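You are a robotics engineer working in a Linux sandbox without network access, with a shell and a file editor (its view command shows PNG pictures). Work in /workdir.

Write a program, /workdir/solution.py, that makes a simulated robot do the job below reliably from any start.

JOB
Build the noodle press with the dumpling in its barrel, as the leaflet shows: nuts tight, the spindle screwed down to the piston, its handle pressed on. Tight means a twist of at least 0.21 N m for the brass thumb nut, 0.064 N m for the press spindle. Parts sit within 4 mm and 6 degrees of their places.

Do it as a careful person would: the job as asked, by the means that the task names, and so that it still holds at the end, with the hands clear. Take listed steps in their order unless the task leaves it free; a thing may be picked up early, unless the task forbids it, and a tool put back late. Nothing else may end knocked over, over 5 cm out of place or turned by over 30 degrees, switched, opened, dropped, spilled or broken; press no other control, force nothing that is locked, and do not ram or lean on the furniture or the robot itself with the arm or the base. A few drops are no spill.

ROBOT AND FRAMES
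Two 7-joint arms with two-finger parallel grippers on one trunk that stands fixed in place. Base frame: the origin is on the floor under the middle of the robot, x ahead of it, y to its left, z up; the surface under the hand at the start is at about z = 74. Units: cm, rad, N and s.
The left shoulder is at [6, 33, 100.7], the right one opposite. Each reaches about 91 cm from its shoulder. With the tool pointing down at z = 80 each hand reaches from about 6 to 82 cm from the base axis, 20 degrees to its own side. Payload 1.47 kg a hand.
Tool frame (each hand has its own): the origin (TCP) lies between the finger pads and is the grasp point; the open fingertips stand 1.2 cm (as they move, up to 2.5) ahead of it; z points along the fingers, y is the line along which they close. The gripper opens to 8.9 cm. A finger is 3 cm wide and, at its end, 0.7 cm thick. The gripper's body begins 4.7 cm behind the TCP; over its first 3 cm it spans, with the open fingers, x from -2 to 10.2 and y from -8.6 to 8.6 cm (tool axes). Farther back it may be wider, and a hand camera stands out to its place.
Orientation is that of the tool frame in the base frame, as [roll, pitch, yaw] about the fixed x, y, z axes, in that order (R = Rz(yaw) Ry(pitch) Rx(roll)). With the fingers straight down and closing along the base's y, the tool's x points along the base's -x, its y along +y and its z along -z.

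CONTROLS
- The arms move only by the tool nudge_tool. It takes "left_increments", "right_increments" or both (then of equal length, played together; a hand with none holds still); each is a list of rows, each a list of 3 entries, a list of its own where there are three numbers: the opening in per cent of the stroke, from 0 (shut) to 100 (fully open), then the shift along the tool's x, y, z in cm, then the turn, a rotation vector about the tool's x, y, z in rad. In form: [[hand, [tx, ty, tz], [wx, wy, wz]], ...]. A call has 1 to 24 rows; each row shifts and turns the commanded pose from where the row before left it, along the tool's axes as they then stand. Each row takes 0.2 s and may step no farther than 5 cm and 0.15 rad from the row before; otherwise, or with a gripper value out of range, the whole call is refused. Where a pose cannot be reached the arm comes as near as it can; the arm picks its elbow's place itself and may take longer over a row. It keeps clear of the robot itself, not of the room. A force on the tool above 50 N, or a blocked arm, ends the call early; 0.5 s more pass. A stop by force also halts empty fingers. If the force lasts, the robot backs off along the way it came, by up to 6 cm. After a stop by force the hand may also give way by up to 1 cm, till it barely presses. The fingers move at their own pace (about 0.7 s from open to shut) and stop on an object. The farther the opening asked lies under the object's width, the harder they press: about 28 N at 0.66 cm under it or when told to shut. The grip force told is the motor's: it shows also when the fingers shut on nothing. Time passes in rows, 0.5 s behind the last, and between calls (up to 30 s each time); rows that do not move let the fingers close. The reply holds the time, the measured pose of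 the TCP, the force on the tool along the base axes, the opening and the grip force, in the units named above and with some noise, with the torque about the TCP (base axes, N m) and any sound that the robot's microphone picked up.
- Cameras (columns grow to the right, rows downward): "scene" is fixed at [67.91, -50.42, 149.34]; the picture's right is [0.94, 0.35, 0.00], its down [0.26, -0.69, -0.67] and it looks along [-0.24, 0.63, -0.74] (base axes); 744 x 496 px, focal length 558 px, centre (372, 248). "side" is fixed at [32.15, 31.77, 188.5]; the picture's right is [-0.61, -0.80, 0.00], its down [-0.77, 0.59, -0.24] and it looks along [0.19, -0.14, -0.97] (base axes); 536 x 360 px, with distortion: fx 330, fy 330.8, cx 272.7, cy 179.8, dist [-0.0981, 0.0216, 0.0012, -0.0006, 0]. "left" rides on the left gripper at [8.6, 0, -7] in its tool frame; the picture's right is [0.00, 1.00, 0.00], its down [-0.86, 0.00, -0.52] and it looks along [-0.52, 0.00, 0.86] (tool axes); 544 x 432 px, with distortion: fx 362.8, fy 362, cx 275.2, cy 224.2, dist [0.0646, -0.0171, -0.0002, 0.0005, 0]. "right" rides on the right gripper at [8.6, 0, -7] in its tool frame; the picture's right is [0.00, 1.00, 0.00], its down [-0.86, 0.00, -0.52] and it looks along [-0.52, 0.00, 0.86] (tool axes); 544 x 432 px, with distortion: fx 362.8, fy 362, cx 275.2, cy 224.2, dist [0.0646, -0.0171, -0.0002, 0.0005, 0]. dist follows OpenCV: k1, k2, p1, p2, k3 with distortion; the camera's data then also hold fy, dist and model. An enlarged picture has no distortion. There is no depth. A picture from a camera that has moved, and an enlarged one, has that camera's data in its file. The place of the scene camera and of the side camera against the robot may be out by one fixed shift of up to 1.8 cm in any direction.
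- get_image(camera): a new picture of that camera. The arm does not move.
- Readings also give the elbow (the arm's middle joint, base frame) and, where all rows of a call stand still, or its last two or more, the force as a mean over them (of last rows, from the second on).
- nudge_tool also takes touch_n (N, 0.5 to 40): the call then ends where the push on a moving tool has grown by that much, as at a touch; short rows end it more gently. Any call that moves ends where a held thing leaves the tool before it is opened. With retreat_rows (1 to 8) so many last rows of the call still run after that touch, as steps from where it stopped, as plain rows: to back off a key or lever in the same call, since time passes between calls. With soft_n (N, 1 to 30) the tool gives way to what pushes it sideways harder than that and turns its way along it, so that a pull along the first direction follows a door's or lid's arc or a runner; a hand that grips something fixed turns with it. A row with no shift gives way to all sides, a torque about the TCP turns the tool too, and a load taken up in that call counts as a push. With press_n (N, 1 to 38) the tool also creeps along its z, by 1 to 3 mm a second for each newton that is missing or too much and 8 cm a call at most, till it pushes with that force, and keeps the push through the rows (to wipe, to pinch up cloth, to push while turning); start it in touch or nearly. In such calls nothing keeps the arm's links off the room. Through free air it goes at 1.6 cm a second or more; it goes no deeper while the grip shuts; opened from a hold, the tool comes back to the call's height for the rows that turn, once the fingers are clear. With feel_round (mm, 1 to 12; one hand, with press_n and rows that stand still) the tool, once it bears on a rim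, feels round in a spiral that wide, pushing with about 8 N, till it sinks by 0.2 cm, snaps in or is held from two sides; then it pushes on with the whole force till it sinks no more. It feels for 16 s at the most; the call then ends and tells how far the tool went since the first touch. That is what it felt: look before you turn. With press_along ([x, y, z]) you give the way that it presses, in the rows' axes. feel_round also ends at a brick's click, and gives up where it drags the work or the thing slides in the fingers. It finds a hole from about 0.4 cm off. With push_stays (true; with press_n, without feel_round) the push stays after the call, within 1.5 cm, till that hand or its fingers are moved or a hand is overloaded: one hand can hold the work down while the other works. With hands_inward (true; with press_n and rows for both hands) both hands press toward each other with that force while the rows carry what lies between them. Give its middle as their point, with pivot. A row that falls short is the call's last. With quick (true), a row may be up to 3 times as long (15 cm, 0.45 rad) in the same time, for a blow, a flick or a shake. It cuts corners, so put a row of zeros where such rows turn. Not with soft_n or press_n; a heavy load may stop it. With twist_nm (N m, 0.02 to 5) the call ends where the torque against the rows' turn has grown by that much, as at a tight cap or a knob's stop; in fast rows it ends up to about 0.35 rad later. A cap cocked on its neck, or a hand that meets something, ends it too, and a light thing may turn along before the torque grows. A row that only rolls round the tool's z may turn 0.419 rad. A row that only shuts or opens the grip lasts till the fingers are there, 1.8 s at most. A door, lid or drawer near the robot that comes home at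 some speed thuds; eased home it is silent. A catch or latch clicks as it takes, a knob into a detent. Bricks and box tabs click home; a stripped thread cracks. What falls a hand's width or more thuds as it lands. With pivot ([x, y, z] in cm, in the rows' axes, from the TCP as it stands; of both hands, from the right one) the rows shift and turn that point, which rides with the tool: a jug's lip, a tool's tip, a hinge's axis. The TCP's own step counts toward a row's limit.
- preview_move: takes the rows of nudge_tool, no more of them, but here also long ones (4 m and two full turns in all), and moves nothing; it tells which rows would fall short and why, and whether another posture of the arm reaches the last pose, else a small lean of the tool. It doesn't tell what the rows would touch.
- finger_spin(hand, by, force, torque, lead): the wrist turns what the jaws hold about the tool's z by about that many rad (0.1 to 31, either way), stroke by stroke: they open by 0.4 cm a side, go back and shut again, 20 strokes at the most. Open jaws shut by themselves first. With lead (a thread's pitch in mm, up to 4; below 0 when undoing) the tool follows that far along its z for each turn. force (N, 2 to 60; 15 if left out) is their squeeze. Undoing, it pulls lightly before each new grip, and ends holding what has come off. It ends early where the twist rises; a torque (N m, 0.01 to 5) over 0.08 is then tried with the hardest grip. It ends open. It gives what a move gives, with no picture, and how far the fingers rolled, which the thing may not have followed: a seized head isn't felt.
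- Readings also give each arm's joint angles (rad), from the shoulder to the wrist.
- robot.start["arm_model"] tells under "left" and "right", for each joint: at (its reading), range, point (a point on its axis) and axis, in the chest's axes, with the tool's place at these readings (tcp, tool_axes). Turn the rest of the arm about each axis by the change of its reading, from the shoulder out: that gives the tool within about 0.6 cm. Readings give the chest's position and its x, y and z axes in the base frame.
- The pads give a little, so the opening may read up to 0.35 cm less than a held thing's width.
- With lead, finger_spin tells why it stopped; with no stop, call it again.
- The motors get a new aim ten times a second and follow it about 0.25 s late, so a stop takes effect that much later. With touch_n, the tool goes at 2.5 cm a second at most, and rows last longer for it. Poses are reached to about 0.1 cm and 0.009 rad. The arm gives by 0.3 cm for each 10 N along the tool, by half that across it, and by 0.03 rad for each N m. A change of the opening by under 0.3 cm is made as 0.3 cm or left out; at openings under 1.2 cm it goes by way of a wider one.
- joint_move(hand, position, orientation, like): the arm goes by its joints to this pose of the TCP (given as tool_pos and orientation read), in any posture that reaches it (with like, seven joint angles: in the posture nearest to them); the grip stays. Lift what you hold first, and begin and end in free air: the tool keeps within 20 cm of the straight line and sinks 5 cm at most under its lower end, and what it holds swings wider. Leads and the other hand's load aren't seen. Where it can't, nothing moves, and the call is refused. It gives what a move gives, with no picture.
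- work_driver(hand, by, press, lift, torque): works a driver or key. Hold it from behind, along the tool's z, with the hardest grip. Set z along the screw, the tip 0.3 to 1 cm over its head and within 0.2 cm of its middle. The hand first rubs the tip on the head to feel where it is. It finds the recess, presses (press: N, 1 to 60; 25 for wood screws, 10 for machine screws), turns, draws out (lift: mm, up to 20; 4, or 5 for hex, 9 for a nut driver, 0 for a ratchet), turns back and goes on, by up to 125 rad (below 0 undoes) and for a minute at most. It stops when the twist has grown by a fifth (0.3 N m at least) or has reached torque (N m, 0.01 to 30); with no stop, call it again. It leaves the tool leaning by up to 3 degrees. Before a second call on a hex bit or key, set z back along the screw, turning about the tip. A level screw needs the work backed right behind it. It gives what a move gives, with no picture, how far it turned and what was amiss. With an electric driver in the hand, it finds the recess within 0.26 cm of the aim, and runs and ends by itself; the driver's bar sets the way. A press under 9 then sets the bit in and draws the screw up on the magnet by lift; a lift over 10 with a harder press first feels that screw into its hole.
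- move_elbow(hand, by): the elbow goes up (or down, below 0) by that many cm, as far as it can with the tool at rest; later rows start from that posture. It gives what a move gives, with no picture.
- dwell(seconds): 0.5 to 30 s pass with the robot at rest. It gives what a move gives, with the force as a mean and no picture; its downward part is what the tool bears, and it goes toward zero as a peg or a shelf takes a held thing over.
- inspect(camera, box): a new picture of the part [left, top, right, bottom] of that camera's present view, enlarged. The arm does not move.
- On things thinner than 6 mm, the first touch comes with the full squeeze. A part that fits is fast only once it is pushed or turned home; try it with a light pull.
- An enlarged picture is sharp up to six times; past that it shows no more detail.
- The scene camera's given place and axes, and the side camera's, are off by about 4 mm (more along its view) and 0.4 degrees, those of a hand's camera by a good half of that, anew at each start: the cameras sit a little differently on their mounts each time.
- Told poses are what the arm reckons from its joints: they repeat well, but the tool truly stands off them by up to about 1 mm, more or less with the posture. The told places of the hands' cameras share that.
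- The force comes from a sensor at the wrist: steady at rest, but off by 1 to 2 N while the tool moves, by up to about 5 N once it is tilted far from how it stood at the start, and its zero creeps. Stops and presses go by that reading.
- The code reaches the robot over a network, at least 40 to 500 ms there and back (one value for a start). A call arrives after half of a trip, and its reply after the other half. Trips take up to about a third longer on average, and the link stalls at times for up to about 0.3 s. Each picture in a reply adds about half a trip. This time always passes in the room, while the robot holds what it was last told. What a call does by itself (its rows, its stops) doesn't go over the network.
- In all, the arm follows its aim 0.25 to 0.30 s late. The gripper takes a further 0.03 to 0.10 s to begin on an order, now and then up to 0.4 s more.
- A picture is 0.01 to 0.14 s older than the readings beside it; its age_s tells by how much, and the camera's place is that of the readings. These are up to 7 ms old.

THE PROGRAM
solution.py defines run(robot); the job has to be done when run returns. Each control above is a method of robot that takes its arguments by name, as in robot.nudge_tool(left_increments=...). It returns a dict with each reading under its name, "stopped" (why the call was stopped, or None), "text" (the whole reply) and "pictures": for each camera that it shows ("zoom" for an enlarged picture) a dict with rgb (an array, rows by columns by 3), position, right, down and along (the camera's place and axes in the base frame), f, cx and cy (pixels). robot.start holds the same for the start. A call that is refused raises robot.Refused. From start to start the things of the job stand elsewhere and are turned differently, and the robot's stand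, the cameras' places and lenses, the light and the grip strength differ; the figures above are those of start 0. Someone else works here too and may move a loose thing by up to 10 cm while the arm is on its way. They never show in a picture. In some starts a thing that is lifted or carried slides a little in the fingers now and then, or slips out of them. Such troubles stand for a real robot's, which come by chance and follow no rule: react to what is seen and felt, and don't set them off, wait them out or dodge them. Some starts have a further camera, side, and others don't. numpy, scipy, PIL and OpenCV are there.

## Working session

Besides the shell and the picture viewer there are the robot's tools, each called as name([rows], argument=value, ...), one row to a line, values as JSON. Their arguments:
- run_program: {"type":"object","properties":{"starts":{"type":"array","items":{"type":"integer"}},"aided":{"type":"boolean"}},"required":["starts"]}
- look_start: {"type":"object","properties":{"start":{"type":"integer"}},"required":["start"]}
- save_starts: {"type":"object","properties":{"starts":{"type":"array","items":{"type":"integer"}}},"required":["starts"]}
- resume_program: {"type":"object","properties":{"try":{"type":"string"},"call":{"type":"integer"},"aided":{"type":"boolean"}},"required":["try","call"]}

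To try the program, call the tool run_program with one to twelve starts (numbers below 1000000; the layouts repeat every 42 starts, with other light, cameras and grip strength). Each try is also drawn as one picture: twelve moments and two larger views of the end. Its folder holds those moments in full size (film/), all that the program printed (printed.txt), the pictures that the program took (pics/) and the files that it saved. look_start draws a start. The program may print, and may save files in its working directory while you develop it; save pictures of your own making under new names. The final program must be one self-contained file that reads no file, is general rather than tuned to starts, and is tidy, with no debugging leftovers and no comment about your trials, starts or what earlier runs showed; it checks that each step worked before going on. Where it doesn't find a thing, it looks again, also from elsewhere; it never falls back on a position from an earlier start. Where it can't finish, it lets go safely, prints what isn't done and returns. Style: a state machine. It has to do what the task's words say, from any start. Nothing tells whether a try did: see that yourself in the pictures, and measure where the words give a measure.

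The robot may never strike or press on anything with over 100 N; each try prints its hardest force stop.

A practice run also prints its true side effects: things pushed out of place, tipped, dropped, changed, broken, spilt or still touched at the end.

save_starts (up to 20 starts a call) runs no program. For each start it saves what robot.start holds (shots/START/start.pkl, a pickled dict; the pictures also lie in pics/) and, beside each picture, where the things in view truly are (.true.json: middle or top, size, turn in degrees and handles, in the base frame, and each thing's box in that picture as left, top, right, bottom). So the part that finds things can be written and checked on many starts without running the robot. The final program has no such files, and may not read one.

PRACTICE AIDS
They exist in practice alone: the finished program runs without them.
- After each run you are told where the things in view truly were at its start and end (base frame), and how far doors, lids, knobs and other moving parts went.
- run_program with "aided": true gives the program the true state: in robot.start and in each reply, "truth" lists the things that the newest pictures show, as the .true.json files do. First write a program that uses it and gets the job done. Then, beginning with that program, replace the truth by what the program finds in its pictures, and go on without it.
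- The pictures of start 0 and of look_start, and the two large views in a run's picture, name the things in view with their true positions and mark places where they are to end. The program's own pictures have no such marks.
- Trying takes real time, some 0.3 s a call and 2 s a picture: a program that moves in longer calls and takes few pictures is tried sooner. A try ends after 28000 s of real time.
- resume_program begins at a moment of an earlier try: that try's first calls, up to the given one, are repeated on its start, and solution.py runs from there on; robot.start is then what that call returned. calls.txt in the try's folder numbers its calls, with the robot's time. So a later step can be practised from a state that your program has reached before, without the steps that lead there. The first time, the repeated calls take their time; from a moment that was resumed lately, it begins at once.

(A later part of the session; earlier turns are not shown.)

```bash
cd /workdir; cat src/c_vision.py
```

```text
# ------------------------------------------------------------------------------ vision

CAMERA = np.array([8.6, 0.0, -7.0])      # a hand camera's place in the tool frame
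SIGHT = np.array([-0.516, 0.0, 0.856])   # and the way it looks
FAINT, CLEAR = 0.27, 0.45                # the least likeness of a part that is there, and of one in plain view


def fingertip(width):
    """How far the fingertips stand ahead of the TCP at an opening."""
    return math.sqrt(5.5 ** 2 - (width / 2 - 0.9) ** 2) - 3.0


def hand_boxes(width):
    """The hand as boxes in the tool frame, [lowest corner, highest corner]; fingers first."""
    end, half = fingertip(width), width / 2
    knuckle = min(half + 5.3, 0.27 * width + 6.2)
    finger = [[(-1.5, half, end - 1), (1.5, half + 0.7, end)],
              [(-1.5, half, end - 4.2), (1.5, half + 1.5, end - 1)],
              [(-1.2, half + 0.3, end - 6), (1.2, half + 2.8, end - 3.0)],
              [(-0.7, half + 1, end - 10), (0.7, knuckle, end - 5.5)]]
    mirrored = [[(lo[0], -hi[1], lo[2]), (hi[0], -lo[1], hi[2])] for lo, hi in finger]
    return np.array(finger + mirrored + [
        [(-2.6, -5.1, -8), (2.6, 5.1, -4.7)], [(-3.6, -5.1, -16), (3.6, 5.1, -8)],
        [(-5.5, -1.6, -12), (-3.2, 1.6, -8.4)], [(-5, -5, -30), (5, 5, -16)],
        [(3.6, -0.5, -13), (7.1, 0.5, -10)], [(7.1, -0.5, -12), (8.5, 0.5, -9)],
        [(7.6, -1.2, -10), (11, 1.2, -6.7)]], float)


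class View:
    """A picture without distortion, its camera's pose, and the hand that carries the camera."""

    def __init__(self, picture, tool, width, mount):
        self.f, self.centre = picture["f"], np.array([picture["cx"], picture["cy"]])
        rgb = np.ascontiguousarray(picture["rgb"], np.uint8)
        if "dist" in picture:
            def matrix(fy):
                return np.array([[self.f, 0, picture["cx"] - 0.5], [0, fy, picture["cy"] - 0.5], [0, 0, 1]])
            maps = cv2.initUndistortRectifyMap(matrix(picture.get("fy", self.f)), np.array(picture["dist"], float),
                                               None, matrix(self.f), rgb.shape[1::-1], cv2.CV_32FC1)
            rgb = cv2.remap(rgb, *maps, cv2.INTER_LINEAR, borderMode=cv2.BORDER_REPLICATE)
        self.rgb = cv2.GaussianBlur(rgb.astype(np.float32), (0, 0), 0.8)
        self.tone = np.sqrt(self.rgb + 4)
        self.size = np.array(rgb.shape[1::-1])
        axes = np.array([picture[key] for key in ("right", "down", "along")], float).T
        self.told = Pose(picture["position"], Rotation.from_matrix(axes).as_matrix())
        self.tool, self.width, self.fields = tool, width, {}
        self.remount(mount)

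    def remount(self, mount):
        """Corrects the camera's pose by a shift and a turn in the tool frame."""
        R, self.mount = self.tool.R, mount.copy()
        self.camera = Pose(self.told.p + R @ mount[:3], rot(R @ mount[3:]) @ self.told.R)

    def at(self, tool):
        """The same camera with the hand elsewhere, to tell what it would show."""
        view = copy.copy(self)
        view.tool, view.camera = tool, tool @ self.tool.inverse() @ self.camera
        return view

    def project(self, points):
        """Pixel coordinates and depths of points."""
        local = self.camera.local(points)
        depth = np.maximum(local[..., 2], 0.1)
        return local[..., :2] * (self.f / depth[..., None]) + self.centre - 0.5, depth

    def normals(self, points, tangents):
        """Unit normals, in the picture, of edges through points."""
        normals = np.cross(self.camera.local(points), tangents @ self.camera.R)[..., :2]
        return normals / (norm(normals, axis=-1, keepdims=True) + 1e-9)

    def shows(self, points):
        """Which points lie in the picture and not behind the fingers."""
        pixels, depth = self.project(points)
        shown = ((pixels > 9) & (pixels < self.size - 10)).all(-1) & (depth > 1)
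        rays = self.tool.local(points) - CAMERA + 1e-9
        for box in hand_boxes(self.width)[:8]:
            low, high = (box[0] - CAMERA) / rays, (box[1] - CAMERA) / rays
            enter, leave = np.minimum(low, high).max(-1), np.maximum(low, high).min(-1)
            shown &= (enter > leave) | (enter > 0.98)
        return shown

    @staticmethod
    def sample(image, pixels):
        found = cv2.remap(image, pixels.reshape(-1, pixels.shape[-2], 2).astype(np.float32), None, cv2.INTER_LINEAR)
        return found.reshape(*pixels.shape[:-1], -1)

    def colours(self, points):
        return self.sample(self.rgb, self.project(points)[0])

    def field(self, blur):
        """The edges' direction at each pixel, as a doubled angle's cosine and sine; zero where none."""
        blur = round(2 ** (round(2 * math.log2(max(blur, 0.7))) / 2), 1)
        if blur not in self.fields:
            tone = cv2.GaussianBlur(self.tone, (0, 0), max(0.3 * blur, 0.3))
            dx, dy = cv2.Sobel(tone, -1, 1, 0, scale=0.125), cv2.Sobel(tone, -1, 0, 1, scale=0.125)
            xx, yy, xy = ((a * b).sum(-1) for a, b in ((dx, dx), (dy, dy), (dx, dy)))
            tensor = cv2.GaussianBlur(np.dstack([xx - yy, 2 * xy, xx + yy]), (0, 0), blur)
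            floor = 2 * np.median(tensor[::4, ::4, 2]) + 0.02 / blur
            self.fields[blur] = tensor[..., :2] / (tensor[..., 2:] + floor)
        return self.fields[blur]

    def agreement(self, pixels, normals, blur):
        """How well the picture's edges run as expected at the pixels: 1 fully, 0 by chance."""
        found = self.sample(self.field(blur), pixels)
        x, y = normals[..., 0], normals[..., 1]
        return found[..., 0] * (x * x - y * y) + found[..., 1] * 2 * x * y

    def nearest_edges(self, pixels, normals, reach):
        """Distances in pixels along the normals to the likeliest edge, and weights for them."""
        steps = np.linspace(-1, 1, 33) * reach[:, None]
        line = pixels[:, None] + steps[..., None] * normals[:, None]
        aside = normals[:, None, ::-1] * [1, -1]
        ahead, behind = (sum(self.sample(self.rgb, line + shift * aside + side * normals[:, None])
                             for shift in (-1.5, 0, 1.5)) / 3 for side in (1, -1))
        strength = norm(ahead - behind, axis=-1) / (2 * np.sqrt(ahead.mean((1, 2)) + 4)[:, None])
        peak = np.zeros(strength.shape, bool)
        peak[:, 1:-1] = (strength[:, 1:-1] > strength[:, :-2]) & (strength[:, 1:-1] >= strength[:, 2:])
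        trust = strength ** 2 / (strength ** 2 + 0.25)
        likely = peak * trust * strength ** 0.3 * np.exp(-2 * np.linspace(-1, 1, 33) ** 2)
        best, rows = np.clip(likely.argmax(1), 1, 31), np.arange(len(pixels))
        before, at, after = (strength[rows, best + k] for k in (-1, 0, 1))
        fine = np.clip((before - after) / (2 * (before - 2 * at + after) - 1e-9), -0.5, 0.5)
        return steps[rows, best] + fine * reach / 16, (peak * trust)[rows, best]


def outline(bodies, view, others=()):
    """The bodies' edges that nothing known hides in a view: points and tangents."""
    found, eye = [], view.camera.p
    for body in bodies:
        points, tangents = body.shape.edges(body.pose.local(eye))
        points, tangents = body.pose(points), tangents @ body.pose.R.T
        shown = visible(points, view, {*bodies, *others} - {body})
        found.append((points[shown], tangents[shown]))
    return tuple(np.concatenate(each) for each in zip(*found))


def visible(points, view, bodies):
    """Which points a view shows past some bodies."""
    shown = view.shows(points)
    for body in bodies:
        if shown.any():
            shown[shown] = ~screens(body, points[shown], view.camera.p)
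    return shown


def screens(body, points, eye):
    """Which points a body hides from eye."""
    points, eye = body.pose.local(points), body.pose.local(eye)
    rays = eye - points + 1e-9
    low, high = (body.shape.skin.min(0) - points) / rays, (body.shape.skin.max(0) - points) / rays
    enter = np.maximum(np.minimum(low, high).max(1), 0.1 / norm(rays, axis=1))
    leave = np.minimum(np.maximum(low, high).min(1), 1)
    near, hidden = enter < leave, np.zeros(len(points), bool)
    if near.any():
        along = np.linspace(enter[near], leave[near], 20).T
        hidden[near] = body.shape.distance(points[near, None] + along[..., None] * rays[near, None]).min(1) < 0
    return hidden


def balance(normals):
    """Weights that let edges of all directions count alike, so that mere stripes score nothing."""
    sector = (np.arctan2(normals[:, 1], normals[:, 0]) * 4 / math.pi).round().astype(int) % 4
    weights = 1 / (np.bincount(sector)[sector] + 4)
    return weights / weights.sum()


def likeness(views, bodies, others=()):
    """How well the views' edges agree with the bodies', up to 1; None where too little shows."""
    scores = []
    for view in views:
        points, tangents = outline(bodies, view, others)
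        if len(points) >= 16:
            (pixels, depth), normals = view.project(points), view.normals(points, tangents)
            scores.append(view.agreement(pixels, normals, 0.05 * view.f / depth.mean()) @ balance(normals))
    return float(np.mean(scores)) if scores else None


class Group:
    """Bodies that move as one, by about `play` along and about the axes of `frame`."""

    def __init__(self, bodies, play, frame=None):
        self.bodies, self.play = bodies, np.array(play, float)
        self.frame = frame or upright(bodies[0].pose.p)
        self.motion = Pose()

    def move(self, amount):
        motion = self.frame @ Pose(amount[:3], rot(amount[3:])) @ self.frame.inverse()
        for body in self.bodies:
            body.pose = motion @ self.motion.inverse() @ body.pose
        self.motion = motion

    def pulls(self, view, points, tangents, reach):
        """How each edge point's error depends on the group's and the camera's motion; errors; weights."""
        points, tangents = self.motion(points), tangents @ self.motion.R.T
        (pixels, depth), normals = view.project(points), view.normals(points, tangents)
        errors, weights = view.nearest_edges(pixels, normals, np.maximum(reach * view.f / depth, 3))
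        across = np.c_[normals, -((pixels - view.centre) * normals).sum(1) / view.f] @ view.camera.R.T
        own = np.c_[across @ self.frame.R, np.cross(points - self.motion(self.frame.p), across) @ self.frame.R]
        mount = -np.c_[across @ view.tool.R, np.cross(points - view.camera.p, across) @ view.tool.R]
        return own, mount, errors * depth / view.f, weights / (0.02 + 0.003 * depth) ** 2


def fit(views, groups, reach, others=(), mount_play=np.zeros(6)):
    """Moves the groups onto the edges within reach in the views.

    With mount_play the camera's pose on the hand is fitted as well, and returned.
    """
    play = np.concatenate([group.play for group in groups] + [mount_play])
    free, x = play > 0, np.r_[np.zeros(6 * len(groups)), views[0].mount if views else np.zeros(6)]
    others = [*others, *(body for group in groups for body in group.bodies)]
    for turn in range(7):
        if turn in (0, 3):
            edges = []
            for (k, group), view in itertools.product(enumerate(groups), views):
                points, tangents = outline(group.bodies, view, others)
                if len(points):
                    edges.append((k, view, group.motion.local(points), tangents @ group.motion.R))
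        if not edges:
            break
        found = []
        for k, view, points, tangents in edges:
            own, mount, errors, weights = groups[k].pulls(view, points, tangents, reach)
            rows = np.zeros((len(own), len(play)))
            rows[:, 6 * k:6 * k + 6], rows[:, -6:] = own, mount
            found.append((rows[:, free], errors, weights))
        rows, errors, weights = (np.concatenate(each) for each in zip(*found))
        step, prior = np.zeros(free.sum()), play[free] ** -2
        for scale in np.array([1, 0.5, 0.3, 0.25]) * reach:
            weight = weights / (1 + ((errors - rows @ step) / scale) ** 2) ** 2
            step = np.linalg.solve(rows.T * weight @ rows + np.diag(prior),
                                   rows.T @ (weight * errors) - prior * x[free])
        x[free] += step
        for k, group in enumerate(groups):
            group.move(x[6 * k:6 * k + 6])
        if mount_play.any():
            for view in views:
                view.remount(x[-6:])
        reach = max(0.6 * reach, 0.12)
    return x[-6:]


def sample_edges(points, tangents, weights, count):
    """So many of some edge points and their tangents, drawn by weight."""
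    few = np.searchsorted(np.cumsum(weights), (np.arange(count) + 0.5) / count)
    return points[few], tangents[few]


def best_move(views, bodies, moves, step, others):
    """That one of some moves, about step apart, after which bodies agree best with the views."""
    turns, shifts = np.array([move.R.T for move in moves]), np.array([move.p for move in moves])
    scores = np.zeros(len(moves))
    for view in views:
        points, tangents = outline(bodies, view, others)
        if len(points):
            points, tangents = sample_edges(points, tangents, balance(view.normals(points, tangents)), 160)
            placed = points @ turns + shifts[:, None]
            pixels, depth = view.project(placed)
            normals = view.normals(placed, tangents @ turns)
            scores += view.agreement(pixels, normals, 0.4 * step * view.f / depth.mean()).mean(1)
    return moves[scores.argmax()]


def track(views, bodies, frame, play, moves, step, doubt, others):
    """Fits bodies where they are believed to be, or after one of some moves if that is better by doubt.

    Returns their likeness; where they do not show that is zero, and they stay as they were.
    """
    start, best = [body.pose for body in bodies], (FAINT, None)
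    for move, handicap in ((Pose(), 0), (best_move(views, bodies, moves, step, others), doubt)):
        for body, pose in zip(bodies, start):
            body.pose = move @ pose
        for reach in (2 * step, 0.25):
            fit(views, [Group(bodies, play, move @ frame)], reach, others)
        score = (likeness(views, bodies, others) or 0) - handicap
        if score > best[0]:
            best = (score, [body.pose for body in bodies])
    for body, pose in zip(bodies, best[1] or start):
        body.pose = pose
    return best[0] if best[1] else 0.0


def follow_sliding(views, bodies, step, count, others):
    """Tracks bodies that may have slid on their support, by up to count steps each way."""
    frame, shape = upright(bodies[0].pose.p), bodies[0].shape
    shifts, turn = np.arange(-count, count + 1) * step, step / LEG_CIRCLE * bool(shape.period)
    moves = [frame @ upright([x, y, 0], yaw) @ frame.inverse()
             for x, y, yaw in itertools.product(shifts, shifts, np.unique(np.arange(-3, 4) * turn))]
    return track(views, bodies, frame, [2 * step, 2 * step, 0, 0, 0, turn / 3], moves, step, 0.02, others)


def follow_leaning(views, body, others):
    """Tracks a body that may have ridden up in its seat and tilted."""
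    frame, tilts = upright(body.pose.p), np.linspace(-0.3, 0.3, 31)
    moves = [frame @ Pose(lift * UP, rot([x, y, 0])) @ frame.inverse()
             for x, y, lift in itertools.product(tilts, tilts, (0, 0.5, 1))]
    return track(views, [body], frame, [0.3, 0.3, 0.3, 0.04, 0.04, 0], moves, 0.4, 0.02, others)


def grid(centre, span, step, z):
    """Level points within span of centre, as rows by columns."""
    xs, ys = (middle + np.arange(-half, half + step / 2, step) for middle, half in zip(centre, span))
    return np.stack(np.broadcast_arrays(xs[:, None], ys, z), -1)


def grid_scores(views, kind, rest, places, yaws, step):
    """For each place and yaw, how well a part that rests there in pose `rest` agrees with the views."""
    shape, total, count = SHAPES[kind], np.zeros((len(places), len(yaws))), np.zeros(len(places))
    for view in views:
        rays = view.camera.p - places
        slants = np.round(np.arctan2(norm(rays[:, :2], axis=1), rays[:, 2]) / 0.25) * 0.25
        slants *= len(yaws) == 1
        shown = view.shows(places + rest(shape.middle)[2] * UP)
        for slant in np.unique(slants[shown]):
            some = np.flatnonzero(shown & (slants == slant))
            points, tangents = shape.edges(rest.local(35 * np.array([math.sin(slant), 0, math.cos(slant)])))
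            points, tangents = rest(points), tangents @ rest.R.T
            points, tangents = sample_edges(points, tangents, balance(tangents @ rot([0, slant, 0])), 40)
            blur = 0.5 * step * view.f / norm(rays[some], axis=1).mean()
            for k, yaw in enumerate(yaws):
                turns = np.arctan2(rays[some, 1], rays[some, 0]) if len(yaws) == 1 else np.array([yaw])
                turns = rot(turns[:, None] * UP).transpose(0, 2, 1)
                placed = places[some, None] + points @ turns
                normals = view.normals(placed, tangents @ turns)
                total[some, k] += view.agreement(view.project(placed)[0], normals, blur).mean(1)
            count[some] += 1
    return total / (count[:, None] + 0.3)


def is_pale(views, body, brightness):
    """Whether the top of a body shows whitish, and at least that bright."""
    spots = body.middle + [polar(1.2, angle, 1.2) for angle in range(6)]
    red, _, blue = np.median([view.colours(spots) for view in views] or np.zeros((1, 1, 3)), (0, 1))
    return red > brightness and 0.6 * red < blue < 1.25 * red


def socket_yaw(views, foot):
    """The yaw at which the foot's sockets lie on dark spots."""
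    yaws = np.arange(-THIRD / 2, THIRD / 2, 0.01)
    probes = np.array([polar(radius, k * math.pi / 3, 3.2) for radius in (0.25, 1.05) for k in range(6)])
    spots = foot.pose.p + [[polar(LEG_CIRCLE, yaw + k * THIRD) + probes for k in range(3)] for yaw in yaws]
    scores = np.zeros(len(yaws))
    for view in views:
        tone = np.log(view.colours(spots).sum(-1) + 15)
        contrast = np.median(tone[..., 6:], -1) - tone[..., :6].mean(-1)
        scores += (np.clip(contrast, -0.3, 1) * view.shows(spots).all(-1)).sum(1)
    return yaws[scores.argmax()]


def search(views, kind, rest, centre, span, floor, most, others):
    """The likeliest places of a part within span of centre, as (likeness, body).

    The part rests in pose `rest` on floor(places), which is not a number where it cannot be.
    """
    shape = SHAPES[kind]
    period = shape.period if abs(rest.R[2, 2]) > 0.99 else 2 * math.pi
    size = norm(rest(shape.skin)[:, :2], axis=1).max()
    step = min(max(0.4, size / 8), 1.0)
    places, found = grid(centre, span, step, 0).reshape(-1, 3), []
    places[:, 2] = floor(places)
    places = places[~np.isnan(places[:, 2])]
    yaws = np.arange(0, period, step / size) if period else [0.0]
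    scores = grid_scores(views, kind, rest, places, yaws, step)
    while len(found) < most and scores.max(initial=0) > 0.08:
        at, turn = np.unravel_index(scores.argmax(), scores.shape)
        scores[norm(places - places[at], axis=1) < 1.5] = 0
        near = grid(places[at], (step, step), step / 3, places[at, 2]).reshape(-1, 3)
        turns = yaws[turn] + np.linspace(-1, 1, 7) * step / size if period else yaws
        fine = grid_scores(views, kind, rest, near, turns, step / 2)
        at, turn = np.unravel_index(fine.argmax(), fine.shape)
        body = Body(kind, upright(near[at], turns[turn]) @ rest)
        seeing = [view for view in views if view.shows(body.middle)]
        if kind == "foot":
            fit(seeing, [Group([body], [0.5, 0.5, 0, 0, 0, 0])], 0.5, others)
            body.pose = upright(body.pose.p, socket_yaw(views, body))
        fit(seeing, [Group([body], [0.5, 0.5, 0, 0, 0, 0.1 * bool(period)])], 0.4, others)
        score = likeness(seeing, [body], others) or 0.0
        found.append((score if kind != "dumpling" or is_pale(seeing, body, 80) else 0.0, body))
    return found


class Tray:
    """The rectangle of a blue tray."""

    def __init__(self, corners):
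        self.pose = upright([*corners.mean(0), 0], wrap(heading(corners[1] - corners[0]), math.pi / 2))
        self.half = np.abs(self.pose.local(np.c_[corners, np.zeros(4)])).mean(0)[:2]
        x, y = self.half - 0.45
        self.rim = self.pose(tube(0, 0, 0, corners=[(x, y), (-x, y), (-x, -y), (x, -y)]).ring(RIM, 0, 0.5)[0])

    def depth(self, points):
        """How far inside the tray points lie."""
        return (self.half - np.abs(self.pose.local(points)[..., :2])).min(-1)


def find_trays(views, centre, span):
    places = grid(centre, span, 0.3, (TRAY + RIM) / 2)
    votes = np.zeros(places.shape[:2])
    for view in views:
        red, _, blue = np.moveaxis(view.colours(places), -1, 0)
        votes += view.shows(places) * np.where(blue > 1.25 * red + 5, 1, -1)
    mask, trays = (votes > 0).astype(np.uint8), []
    for operation, size in ((cv2.MORPH_OPEN, 3), (cv2.MORPH_CLOSE, 11), (cv2.MORPH_OPEN, 7)):
        mask = cv2.morphologyEx(mask, operation, np.ones((size, size), np.uint8))
    for contour in cv2.findContours(mask, cv2.RETR_EXTERNAL, cv2.CHAIN_APPROX_NONE)[0]:
        if cv2.contourArea(cv2.convexHull(contour)) * 0.3 ** 2 > 300:
            points = places[contour[:, 0, 1], contour[:, 0, 0], :2]
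            trays.append(Tray(cv2.boxPoints(cv2.minAreaRect(points.astype(np.float32))).astype(float)))
    return trays
```

```bash
cd /workdir; cat src/d_arm.py src/e_plan.py
```

```text
# -------------------------------------------------------------------------------- arms

STROKE = 8.89   # the fingers' widest opening
STILL = [0.0, 0.0, 0.0]


class Trouble(Exception):
    """Something did not go as planned."""


class Link:
    """The robot, its latest readings and the sounds that it has heard."""

    def __init__(self, robot):
        self.robot, self.reply, self.heard = robot, robot.start, set()

    def call(self, control, **arguments):
        try:
            reply = getattr(self.robot, control)(**arguments)
        except self.robot.Refused as refusal:
            raise Trouble(f"{control} was refused: {refusal}") from refusal
        for sounds in re.findall(r"heard: (.*)", reply["text"]):
            self.heard.update(re.findall(r"\w+", sounds))
        self.reply = {**self.reply, "stopped": None, **reply}
        return self.reply


class Arm:
    """One arm with its hand, its camera and the part that it holds."""

    def __init__(self, link, hand):
        self.link, self.hand, self.side = link, hand, 1 if hand == "left" else -1
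        start = link.robot.start
        chest, model = Pose(start["chest position"], np.array(start["chest axes"]).T), start["arm_model"][hand]
        self.zero, self.pivots = np.array(model["at"]), chest(model["point"])
        self.axes = np.array(model["axis"]) @ chest.R.T / norm(model["axis"], axis=1, keepdims=True)
        self.tool = chest @ Pose(model["tcp"], np.array(model["tool_axes"]).T)
        self.shoulder = self.pivots[0]
        self.parking = Pose([*(self.shoulder + polar(46, self.side * 0.6))[:2], 110], tool_axes(self.side * 0.6))
        self.mount = np.zeros(6)    # the correction of the camera's pose
        self.asked = STROKE
        self.load = None            # the held Body
        self.hold = None            # and its pose in the tool frame
        self.last_view = self.view()

    def reading(self, name):
        return self.link.reply[f"{self.hand}_{name}"]

    @property
    def pose(self):
        return Pose(self.reading("tool_pos"), Rotation.from_euler("xyz", self.reading("orientation")).as_matrix())

    @property
    def width(self):
        return self.reading("width")

    def azimuth(self, point):
        return heading(point - self.shoulder)

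    def turn(self, pose):
        """The side that the camera is on, from straight away from the shoulder."""
        return wrap(Pose(R=pose.R * [1, -1, -1]).yaw - self.azimuth(pose.p))

    def joints(self, poses):
        """Joint angles with the elbow up for tool poses; not a number where there are none."""
        p, R = np.array([pose.p for pose in poses]), np.array([pose.R for pose in poses])
        q = np.array([[-self.side * self.azimuth(pose.p), 0.2, 0, 1.8, 0, 1.2, self.side * self.turn(pose)]
                      for pose in poses])
        for _ in range(16):
            turned, shift, lines = np.tile(np.eye(3), (len(q), 1, 1)), np.zeros((len(q), 3)), []
            for pivot, axis, angles in zip(self.pivots, self.axes, (q - self.zero).T):
                pivot, axis = turned @ pivot + shift, turned @ axis
                spin = rot(axis * angles[:, None])
                turned, shift = spin @ turned, np.einsum("nij,nj->ni", spin, shift - pivot) + pivot
                lines.append((pivot, axis))
            reached = turned @ self.tool.p + shift
            error = np.c_[(p - reached) / 30, rotvec(R @ (turned @ self.tool.R).transpose(0, 2, 1))]
            solved = norm(error, axis=1) < 0.004
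            if solved.all():
                break
            rates = np.stack([np.c_[np.cross(axis, reached - pivot) / 30, axis] for pivot, axis in lines], 1)
            rates[:, 2] = 0
            change = np.linalg.solve(rates @ rates.transpose(0, 2, 1) + 3e-4 * np.eye(7), rates @ error[..., None])
            q += change[..., 0] / np.maximum(1, np.abs(change).max(1) / 0.4)
        return np.where(solved[:, None], q, np.nan)

    def slack(self, poses):
        """How far the joints stay from awkward angles at tool poses; below zero where they do not."""
        q = self.joints(poses).T
        return np.nan_to_num(np.min([q[3] - 0.62, 1.5 - np.abs(q[4]), q[5] - 0.2, 2.75 - np.abs(q[6])], 0), nan=-1)

    def between(self, a, b, step=4.0):
        """Poses from a to b, a row apart, turning the way round that the wrist can."""
        yaw = self.turn(b) - self.turn(a) + wrap(self.azimuth(b.p) - self.azimuth(a.p))
        rest = rotvec(a.R.T @ rot(-yaw * UP) @ b.R)
        count = max(1, math.ceil(max(norm(b.p - a.p) / step, (abs(yaw) + norm(rest)) / 0.14)))
        return [Pose(a.p + t * (b.p - a.p), rot(t * yaw * UP) @ a.R @ rot(t * rest))
                for t in np.arange(1, count + 1) / count]

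    def call(self, control, **arguments):
        """Works a control, keeps track of the load, and tells whether the call was cut short."""
        reply = self.link.call(control, **arguments)
        if self.load:
            self.load.pose = self.pose @ self.hold
        return bool(reply["stopped"])

    def nudge(self, steps, **options):
        """Plays (shift, turn) steps; tells whether they were cut short."""
        rows = [[100 * self.asked / STROKE, list(map(float, shift)), list(map(float, turn))] for shift, turn in steps]
        return any(self.call("nudge_tool", **{f"{self.hand}_increments": rows[k:k + 24]}, **options)
                   for k in range(0, len(rows), 24))

    def follow(self, poses, **options):
        steps = [a.inverse() @ b for a, b in zip([self.pose, *poses], poses)]
        return self.nudge([(step.p, rotvec(step.R)) for step in steps], **options)

    def move(self, *goals, step=4.0, **options):
        """Goes through the goals in straight lines, and makes sure that it got there."""
        stops = [self.pose, *goals]
        stopped = self.follow([pose for a, b in zip(stops, goals) for pose in self.between(a, b, step)], **options)
        for _ in range(2):
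            miss = self.pose.inverse() @ goals[-1]
            if norm(miss.p) < 0.25 and norm(rotvec(miss.R)) < 0.02:
                return
            if stopped or norm(miss.p) > 4:
                break
            stopped = self.follow(self.between(self.pose, goals[-1], 1.0))
        if stopped or norm(miss.p) > 1:
            raise Trouble(f"the {self.hand} hand fell short: {self.link.reply['stopped']}")

    def creep(self, shift, touch, step):
        """Shifts the hand until it meets a force; tells whether it did."""
        return self.follow(self.between(self.pose, self.pose + shift, step), touch_n=touch)

    def press_down(self, force):
        self.nudge([(STILL, STILL)] * 12, press_n=force, press_along=(-UP @ self.pose.R).tolist())

    def grip(self, width):
        self.asked = min(max(float(width), 0.0), STROKE)
        self.nudge([(STILL, STILL)])

    def take(self, body):
        self.load, self.hold = body, self.pose.inverse() @ body.pose

    def unwind(self):
        """Goes to the parking place by the joints, which brings the elbow up."""
        self.move(self.pose + max(0, self.parking.p[2] - self.pose.p[2]) * UP)
        self.call("joint_move", hand=self.hand, position=self.parking.p.tolist(),
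                  orientation=Rotation.from_matrix(self.parking.R).as_euler("xyz").tolist(),
                  like=self.joints([self.parking])[0].tolist())

    def view(self):
        """The view in the latest reply."""
        return View(self.link.reply["pictures"][self.hand], self.pose, self.width, self.mount)

    def look(self):
        self.call("get_image", camera=self.hand)
        self.last_view = self.view()
        return self.last_view

    def viewpoint(self, target, turn, lean, distance):
        """The tool pose from which the camera looks at target."""
        R = tool_axes(self.azimuth(target) + rad(turn), rad(lean))
        return Pose(target - R @ (CAMERA + distance * SIGHT), R)


# ---------------------------------------------------------------------------- planning

SAFE = 2.2   # the gap that a travelling hand keeps to everything


class Scene:
    """What is known to stand on the table."""

    def __init__(self):
        self.trays = []
        self.loose = []     # parts that are still to be built in
        self.press = []     # the foot, and the parts on it in their order
        self.holders = []

    @property
    def bodies(self):
        return self.loose + self.press + self.holders

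    def built(self, kind):
        return [body for body in self.press if body.kind == kind]

    def depth(self, points):
        """How far inside a tray points lie."""
        return np.max([tray.depth(points) for tray in self.trays], 0)

    def is_free(self, body):
        """Whether nothing else is known to be where a body is."""
        return all(a.shape.distance(a.pose.local(b.skin)).min() > 0.15
                   for other in self.loose + self.press if other is not body
                   and norm(other.middle - body.middle) < 25 for a, b in ((body, other), (other, body)))

    def obstacles(self, *but):
        """Points on all but some bodies, on the trays' rims, and on the leaflet that leans behind them."""
        points = [body.skin for body in self.bodies if body not in but]
        for tray in self.trays:
            sheet = grid((15, 0), (15, 40), 2.0, 0).reshape(-1, 3)
            sheet = np.c_[tray.half[0] + 2.5 + 0.45 * sheet[:, 0], sheet[:, 1], TABLE + sheet[:, 0]]
            points += [tray.rim, tray.pose(sheet)]
        return np.concatenate(points or [np.zeros((1, 3))])

    def guides(self, step):
        """The bodies that the step's next part goes on or in."""
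        guides, number = self.built(step.guide), len(self.built(step.kind))
        return guides[number:number + 1] if len(guides) == step.count else guides

    def place(self, step):
        """Where the step's next part is let go."""
        foot, guides = self.press[0].pose, self.guides(step)
        middle, yaw = np.mean([guide.top for guide in guides], 0), foot.yaw
        if step.kind == "leg":
            taken = [round(heading(foot.local(leg.pose.p)) / THIRD) % 3 for leg in self.built("leg")]
            socket = min({0, 1, 2}.difference(taken))
            middle, yaw = foot(CORNERS[socket]), yaw + socket * THIRD
        elif len(guides) == 3:
            yaw += np.mean([wrap(heading(leg.top - middle) - yaw, THIRD) for leg in guides])
        return upright([*middle[:2], foot.p[2] + step.seat], yaw)

    def aims(self, step):
        """The points of the guides that the step's next part meets first."""
        points = np.concatenate([guide.skin for guide in self.guides(step)])
        gaps = SHAPES[step.kind].distance((self.place(step) + step.entry * UP).local(points))
        return points[gaps < gaps.min() + 0.5] + 0.1 * UP

    def spots(self, part):
        """Free places on the trays where a part can be put down, nearest to the press first."""
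        places = np.concatenate([tray.pose(grid((0, 0), tray.half - part.shape.radius - 2, 2.5, TRAY).reshape(-1, 3))
                                 for tray in self.trays])
        for body in self.bodies:
            if body is not part:
                places = places[norm((places - body.middle)[:, :2], axis=1) > body.shape.radius + part.shape.radius + 3]
        return sorted(places, key=lambda place: norm(place - self.press[0].pose.p))


def clearance(points, tool, width):
    """The gap between a hand and the nearest of some points, up to 3 cm."""
    boxes, local = hand_boxes(width), tool.local(points)
    local = local[((local > boxes.min((0, 1)) - 3) & (local < boxes.max((0, 1)) + 3)).all(1)]
    outside = np.maximum(boxes[:, 0, None] - local, local - boxes[:, 1, None])
    return norm(np.maximum(outside, 0), axis=-1).min(initial=3.0)


def lowest(tool, width):
    """The height of a hand's lowest corner."""
    boxes = hand_boxes(width)
    return tool.p[2] + (boxes * tool.R[2]).min(1).sum(1).min()


def room(arm, points, tool):
    """The gap round a hand and its load at a tool pose, up to 3 cm."""
    gaps = [clearance(points, tool, arm.width), lowest(tool, arm.width) - TRAY]
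    if arm.load:
        shape, pose = arm.load.shape, tool @ arm.hold
        local = pose.local(points)
        local = local[((local > shape.skin.min(0) - 3) & (local < shape.skin.max(0) + 3)).all(1)]
        gaps += [shape.distance(local).min(initial=3.0), pose(shape.skin)[:, 2].min() - TRAY]
    return min(gaps)


def lookout(arm, tools, aims, scene):
    """The tool pose from which a hand sees the most of some points, the earlier ones preferred."""
    points, others = scene.obstacles(arm.load), [body for body in scene.press if body is not arm.load]
    best = (-math.inf, None)
    for k, (tool, slack) in enumerate(zip(tools, arm.slack(tools))):
        if slack > 0 and room(arm, points, tool) > SAFE:
            load = [Body(arm.load.kind, tool @ arm.hold)] if arm.load else []
            worth = visible(aims, arm.last_view.at(tool), others + load).mean() - 0.2 * k / len(tools)
            best = max(best, (worth, tool), key=lambda each: each[0])
    return best[1]


def route(arm, goal, scene):
    """Poses that take an arm and its load up, across and down to goal, clear of everything."""
    start, gap = arm.pose, functools.partial(room, arm, scene.obstacles(arm.load))

    @functools.cache
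    def passable(a, b, margin):
        poses = [a, *arm.between(a, b, 1.8 * margin)]
        if norm((a.p - b.p)[:2]) < 1 and norm(rotvec(a.R.T @ b.R)) < 0.1:
            margin = min(gap(a), gap(b), margin) - 0.4
        return all(gap(pose) >= margin for pose in poses) and (arm.slack(poses[1:]) > -0.15).all()

    rises = (0, 2, 5, 9, 13, 18, 24)
    line = arm.between(start, goal, 1.0)
    middle = line[len(line) // 2]
    inward = polar(1, arm.azimuth(middle.p) + math.pi)
    vias = [[middle + pull * inward + (z - middle.p[2]) * UP] for pull in (0, 10, 20) for z in (96, 102, 107, 113)]
    ways = [[first, *via, last, goal] for first, via, last in itertools.product(
        [start + rise * UP for rise in rises], [[], *vias], [goal + rise * UP for rise in rises])]
    ways.sort(key=lambda way: norm(np.diff([pose.p for pose in [start, *way]], axis=0), axis=1).sum())
    for margin, way in itertools.product((SAFE, SAFE / 2), ways):
        if all(passable(a, b, margin) for a, b in zip([start, *way], way)):
            return way
    raise Trouble(f"the {arm.hand} hand finds no free way")


@dataclass
class Grasp:
    """A tool pose in a part's frame. Grasps of one family hold the part alike."""
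    pose: Pose
    lean: float
    facing: float
    family: tuple
    back: float     # how far along its axis the hand comes in

    def near(self, pose):
        """The tool pose before the hand comes in on a part in that pose."""
        return pose @ self.pose @ Pose(-self.back * UP)


def grasps(step, leans):
    """The ways to hold a step's part."""
    shape, reach = SHAPES[step.kind], fingertip(step.width)
    period = 90 if step.kind == "leg" else round(math.degrees(shape.period)) or 15
    facings = {"plate": range(30, 360, 60), "handle": (90, 270)}.get(step.kind, range(0, 360, 15))
    inset = min(1.5, (shape.height - step.tips) / 2)
    for lean, facing in itertools.product(leans, facings):
        R = tool_axes(rad(facing), rad(lean))
        pads = (step.tips - inset * R[2, 2] + 1.5 * abs(R[2, 0])) * UP
        if step.kind == "plate":
            pads = pads + polar(3.93, rad(facing + (90 if facing % 120 == 90 else -90)))
        elif step.kind == "dish":
            R = tool_axes(rad(facing), roll=-math.copysign(DISH_WALL, lean))
            pads = polar(4.26, heading(-R[:, 2]), step.tips) - inset * R[:, 2]
        yield Grasp(Pose(pads - (reach - inset) * R[:, 2], R), lean, rad(facing), (lean, facing % period), step.back)


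def easiest(arm, step, pose, points, above):
    """For each family, the arm's easiest (cost, grasp) on a part in a pose, also when that far above it."""
    options, best = list(grasps(step, step.leans)), {}
    tools = [[pose @ grasp.pose, grasp.near(pose), pose @ grasp.pose + above * UP] for grasp in options]
    slacks = arm.slack(sum(tools, [])).reshape(-1, 3).min(1)
    for grasp, (tool, near, _), slack in zip(options, tools, slacks):
        if slack > 0:
            gap = min(clearance(points, each, step.opening) for each in (tool, near))
            cost = (abs(grasp.lean) / 30 + 3 * max(0.5 - slack, 0) + 2 * max(1.2 - gap, 0) - 0.2 * gap
                    + 0.15 * abs(arm.turn(tool)) + 0.01 * norm(tool.p - arm.shoulder))
            if gap > 0.15 and cost < best.get(grasp.family, (math.inf,))[0]:
                best[grasp.family] = (cost, grasp)
    return best


@dataclass(eq=False)
class Plan:
    """An arm takes a part with one grasp, so that it has the other where it lets go."""
    arm: Arm
    take: Grasp
    put: Grasp
    spot: Pose = None   # where the part is put down; None: it goes on the press

    def tool(self, place):
        """The tool pose that brings the held part to a place."""
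        return place @ upright(yaw=self.put.facing - self.take.facing) @ self.arm.hold.inverse()


def plan_for(arms, step, part, scene, failed):
    """The easiest way to get a part to the press, by way of a free spot if no arm reaches both."""
    def pairs(takes, puts):
        return [(takes[arm][family][0] + puts[arm][family][0]
                 + 0.4 * sum(plan.arm is arm and plan.take.family == family for plan in failed),
                 arm, takes[arm][family][1], puts[arm][family][1])
                for arm in takes for family in takes[arm].keys() & puts[arm].keys()]

    def options(pose, above):
        return {arm: easiest(arm, step, pose, points, above) for arm in arms}

    points, place = scene.obstacles(part, *scene.built("barrel")), scene.place(step)
    over = max(body.top[2] for body in scene.press) + SAFE - place.p[2] if step.kind != "leg" else 6
    takes, puts = options(part.pose, 6), options(place, over)
    if direct := pairs(takes, puts):
        return Plan(*min(direct, key=lambda pair: pair[0])[1:])
    for spot in scene.spots(part)[:40:2] if step.kind not in ("leg", "spindle") else ():
        spot = upright(spot, part.pose.yaw)
        there = options(spot, 6)
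        if pairs(there, puts) and (first := pairs(takes, there)):
            return Plan(*min(first, key=lambda pair: pair[0])[1:], spot)
    raise Trouble(f"no hand can bring the {step.kind} to the press")


def plan_strokes(arms, step, pose, points):
    """The arm that turns a threaded part the farthest in a stroke, and its grasps from start to end."""
    for lean in (0, 5, 10, 15):
        runs = []
        for arm in arms:
            options = sorted(grasps(step, [lean]), key=lambda grasp: -arm.turn(pose @ grasp.pose))
            tools = [pose @ grasp.pose for grasp in options]
            slacks = np.minimum(arm.slack(tools), arm.slack([grasp.near(pose) for grasp in options]))
            usable = [slack > 0 and clearance(points, tool, step.opening) > 0.5 for slack, tool in zip(slacks, tools)]
            runs += [(arm, [grasp for _, grasp in run])
                     for good, run in itertools.groupby(zip(usable, options), lambda each: each[0]) if good]
        arm, run = max(runs, key=lambda each: len(each[1]), default=(None, []))
        if len(run) > 5:
            return arm, run
    raise Trouble(f"no hand can turn the {step.kind}")
```

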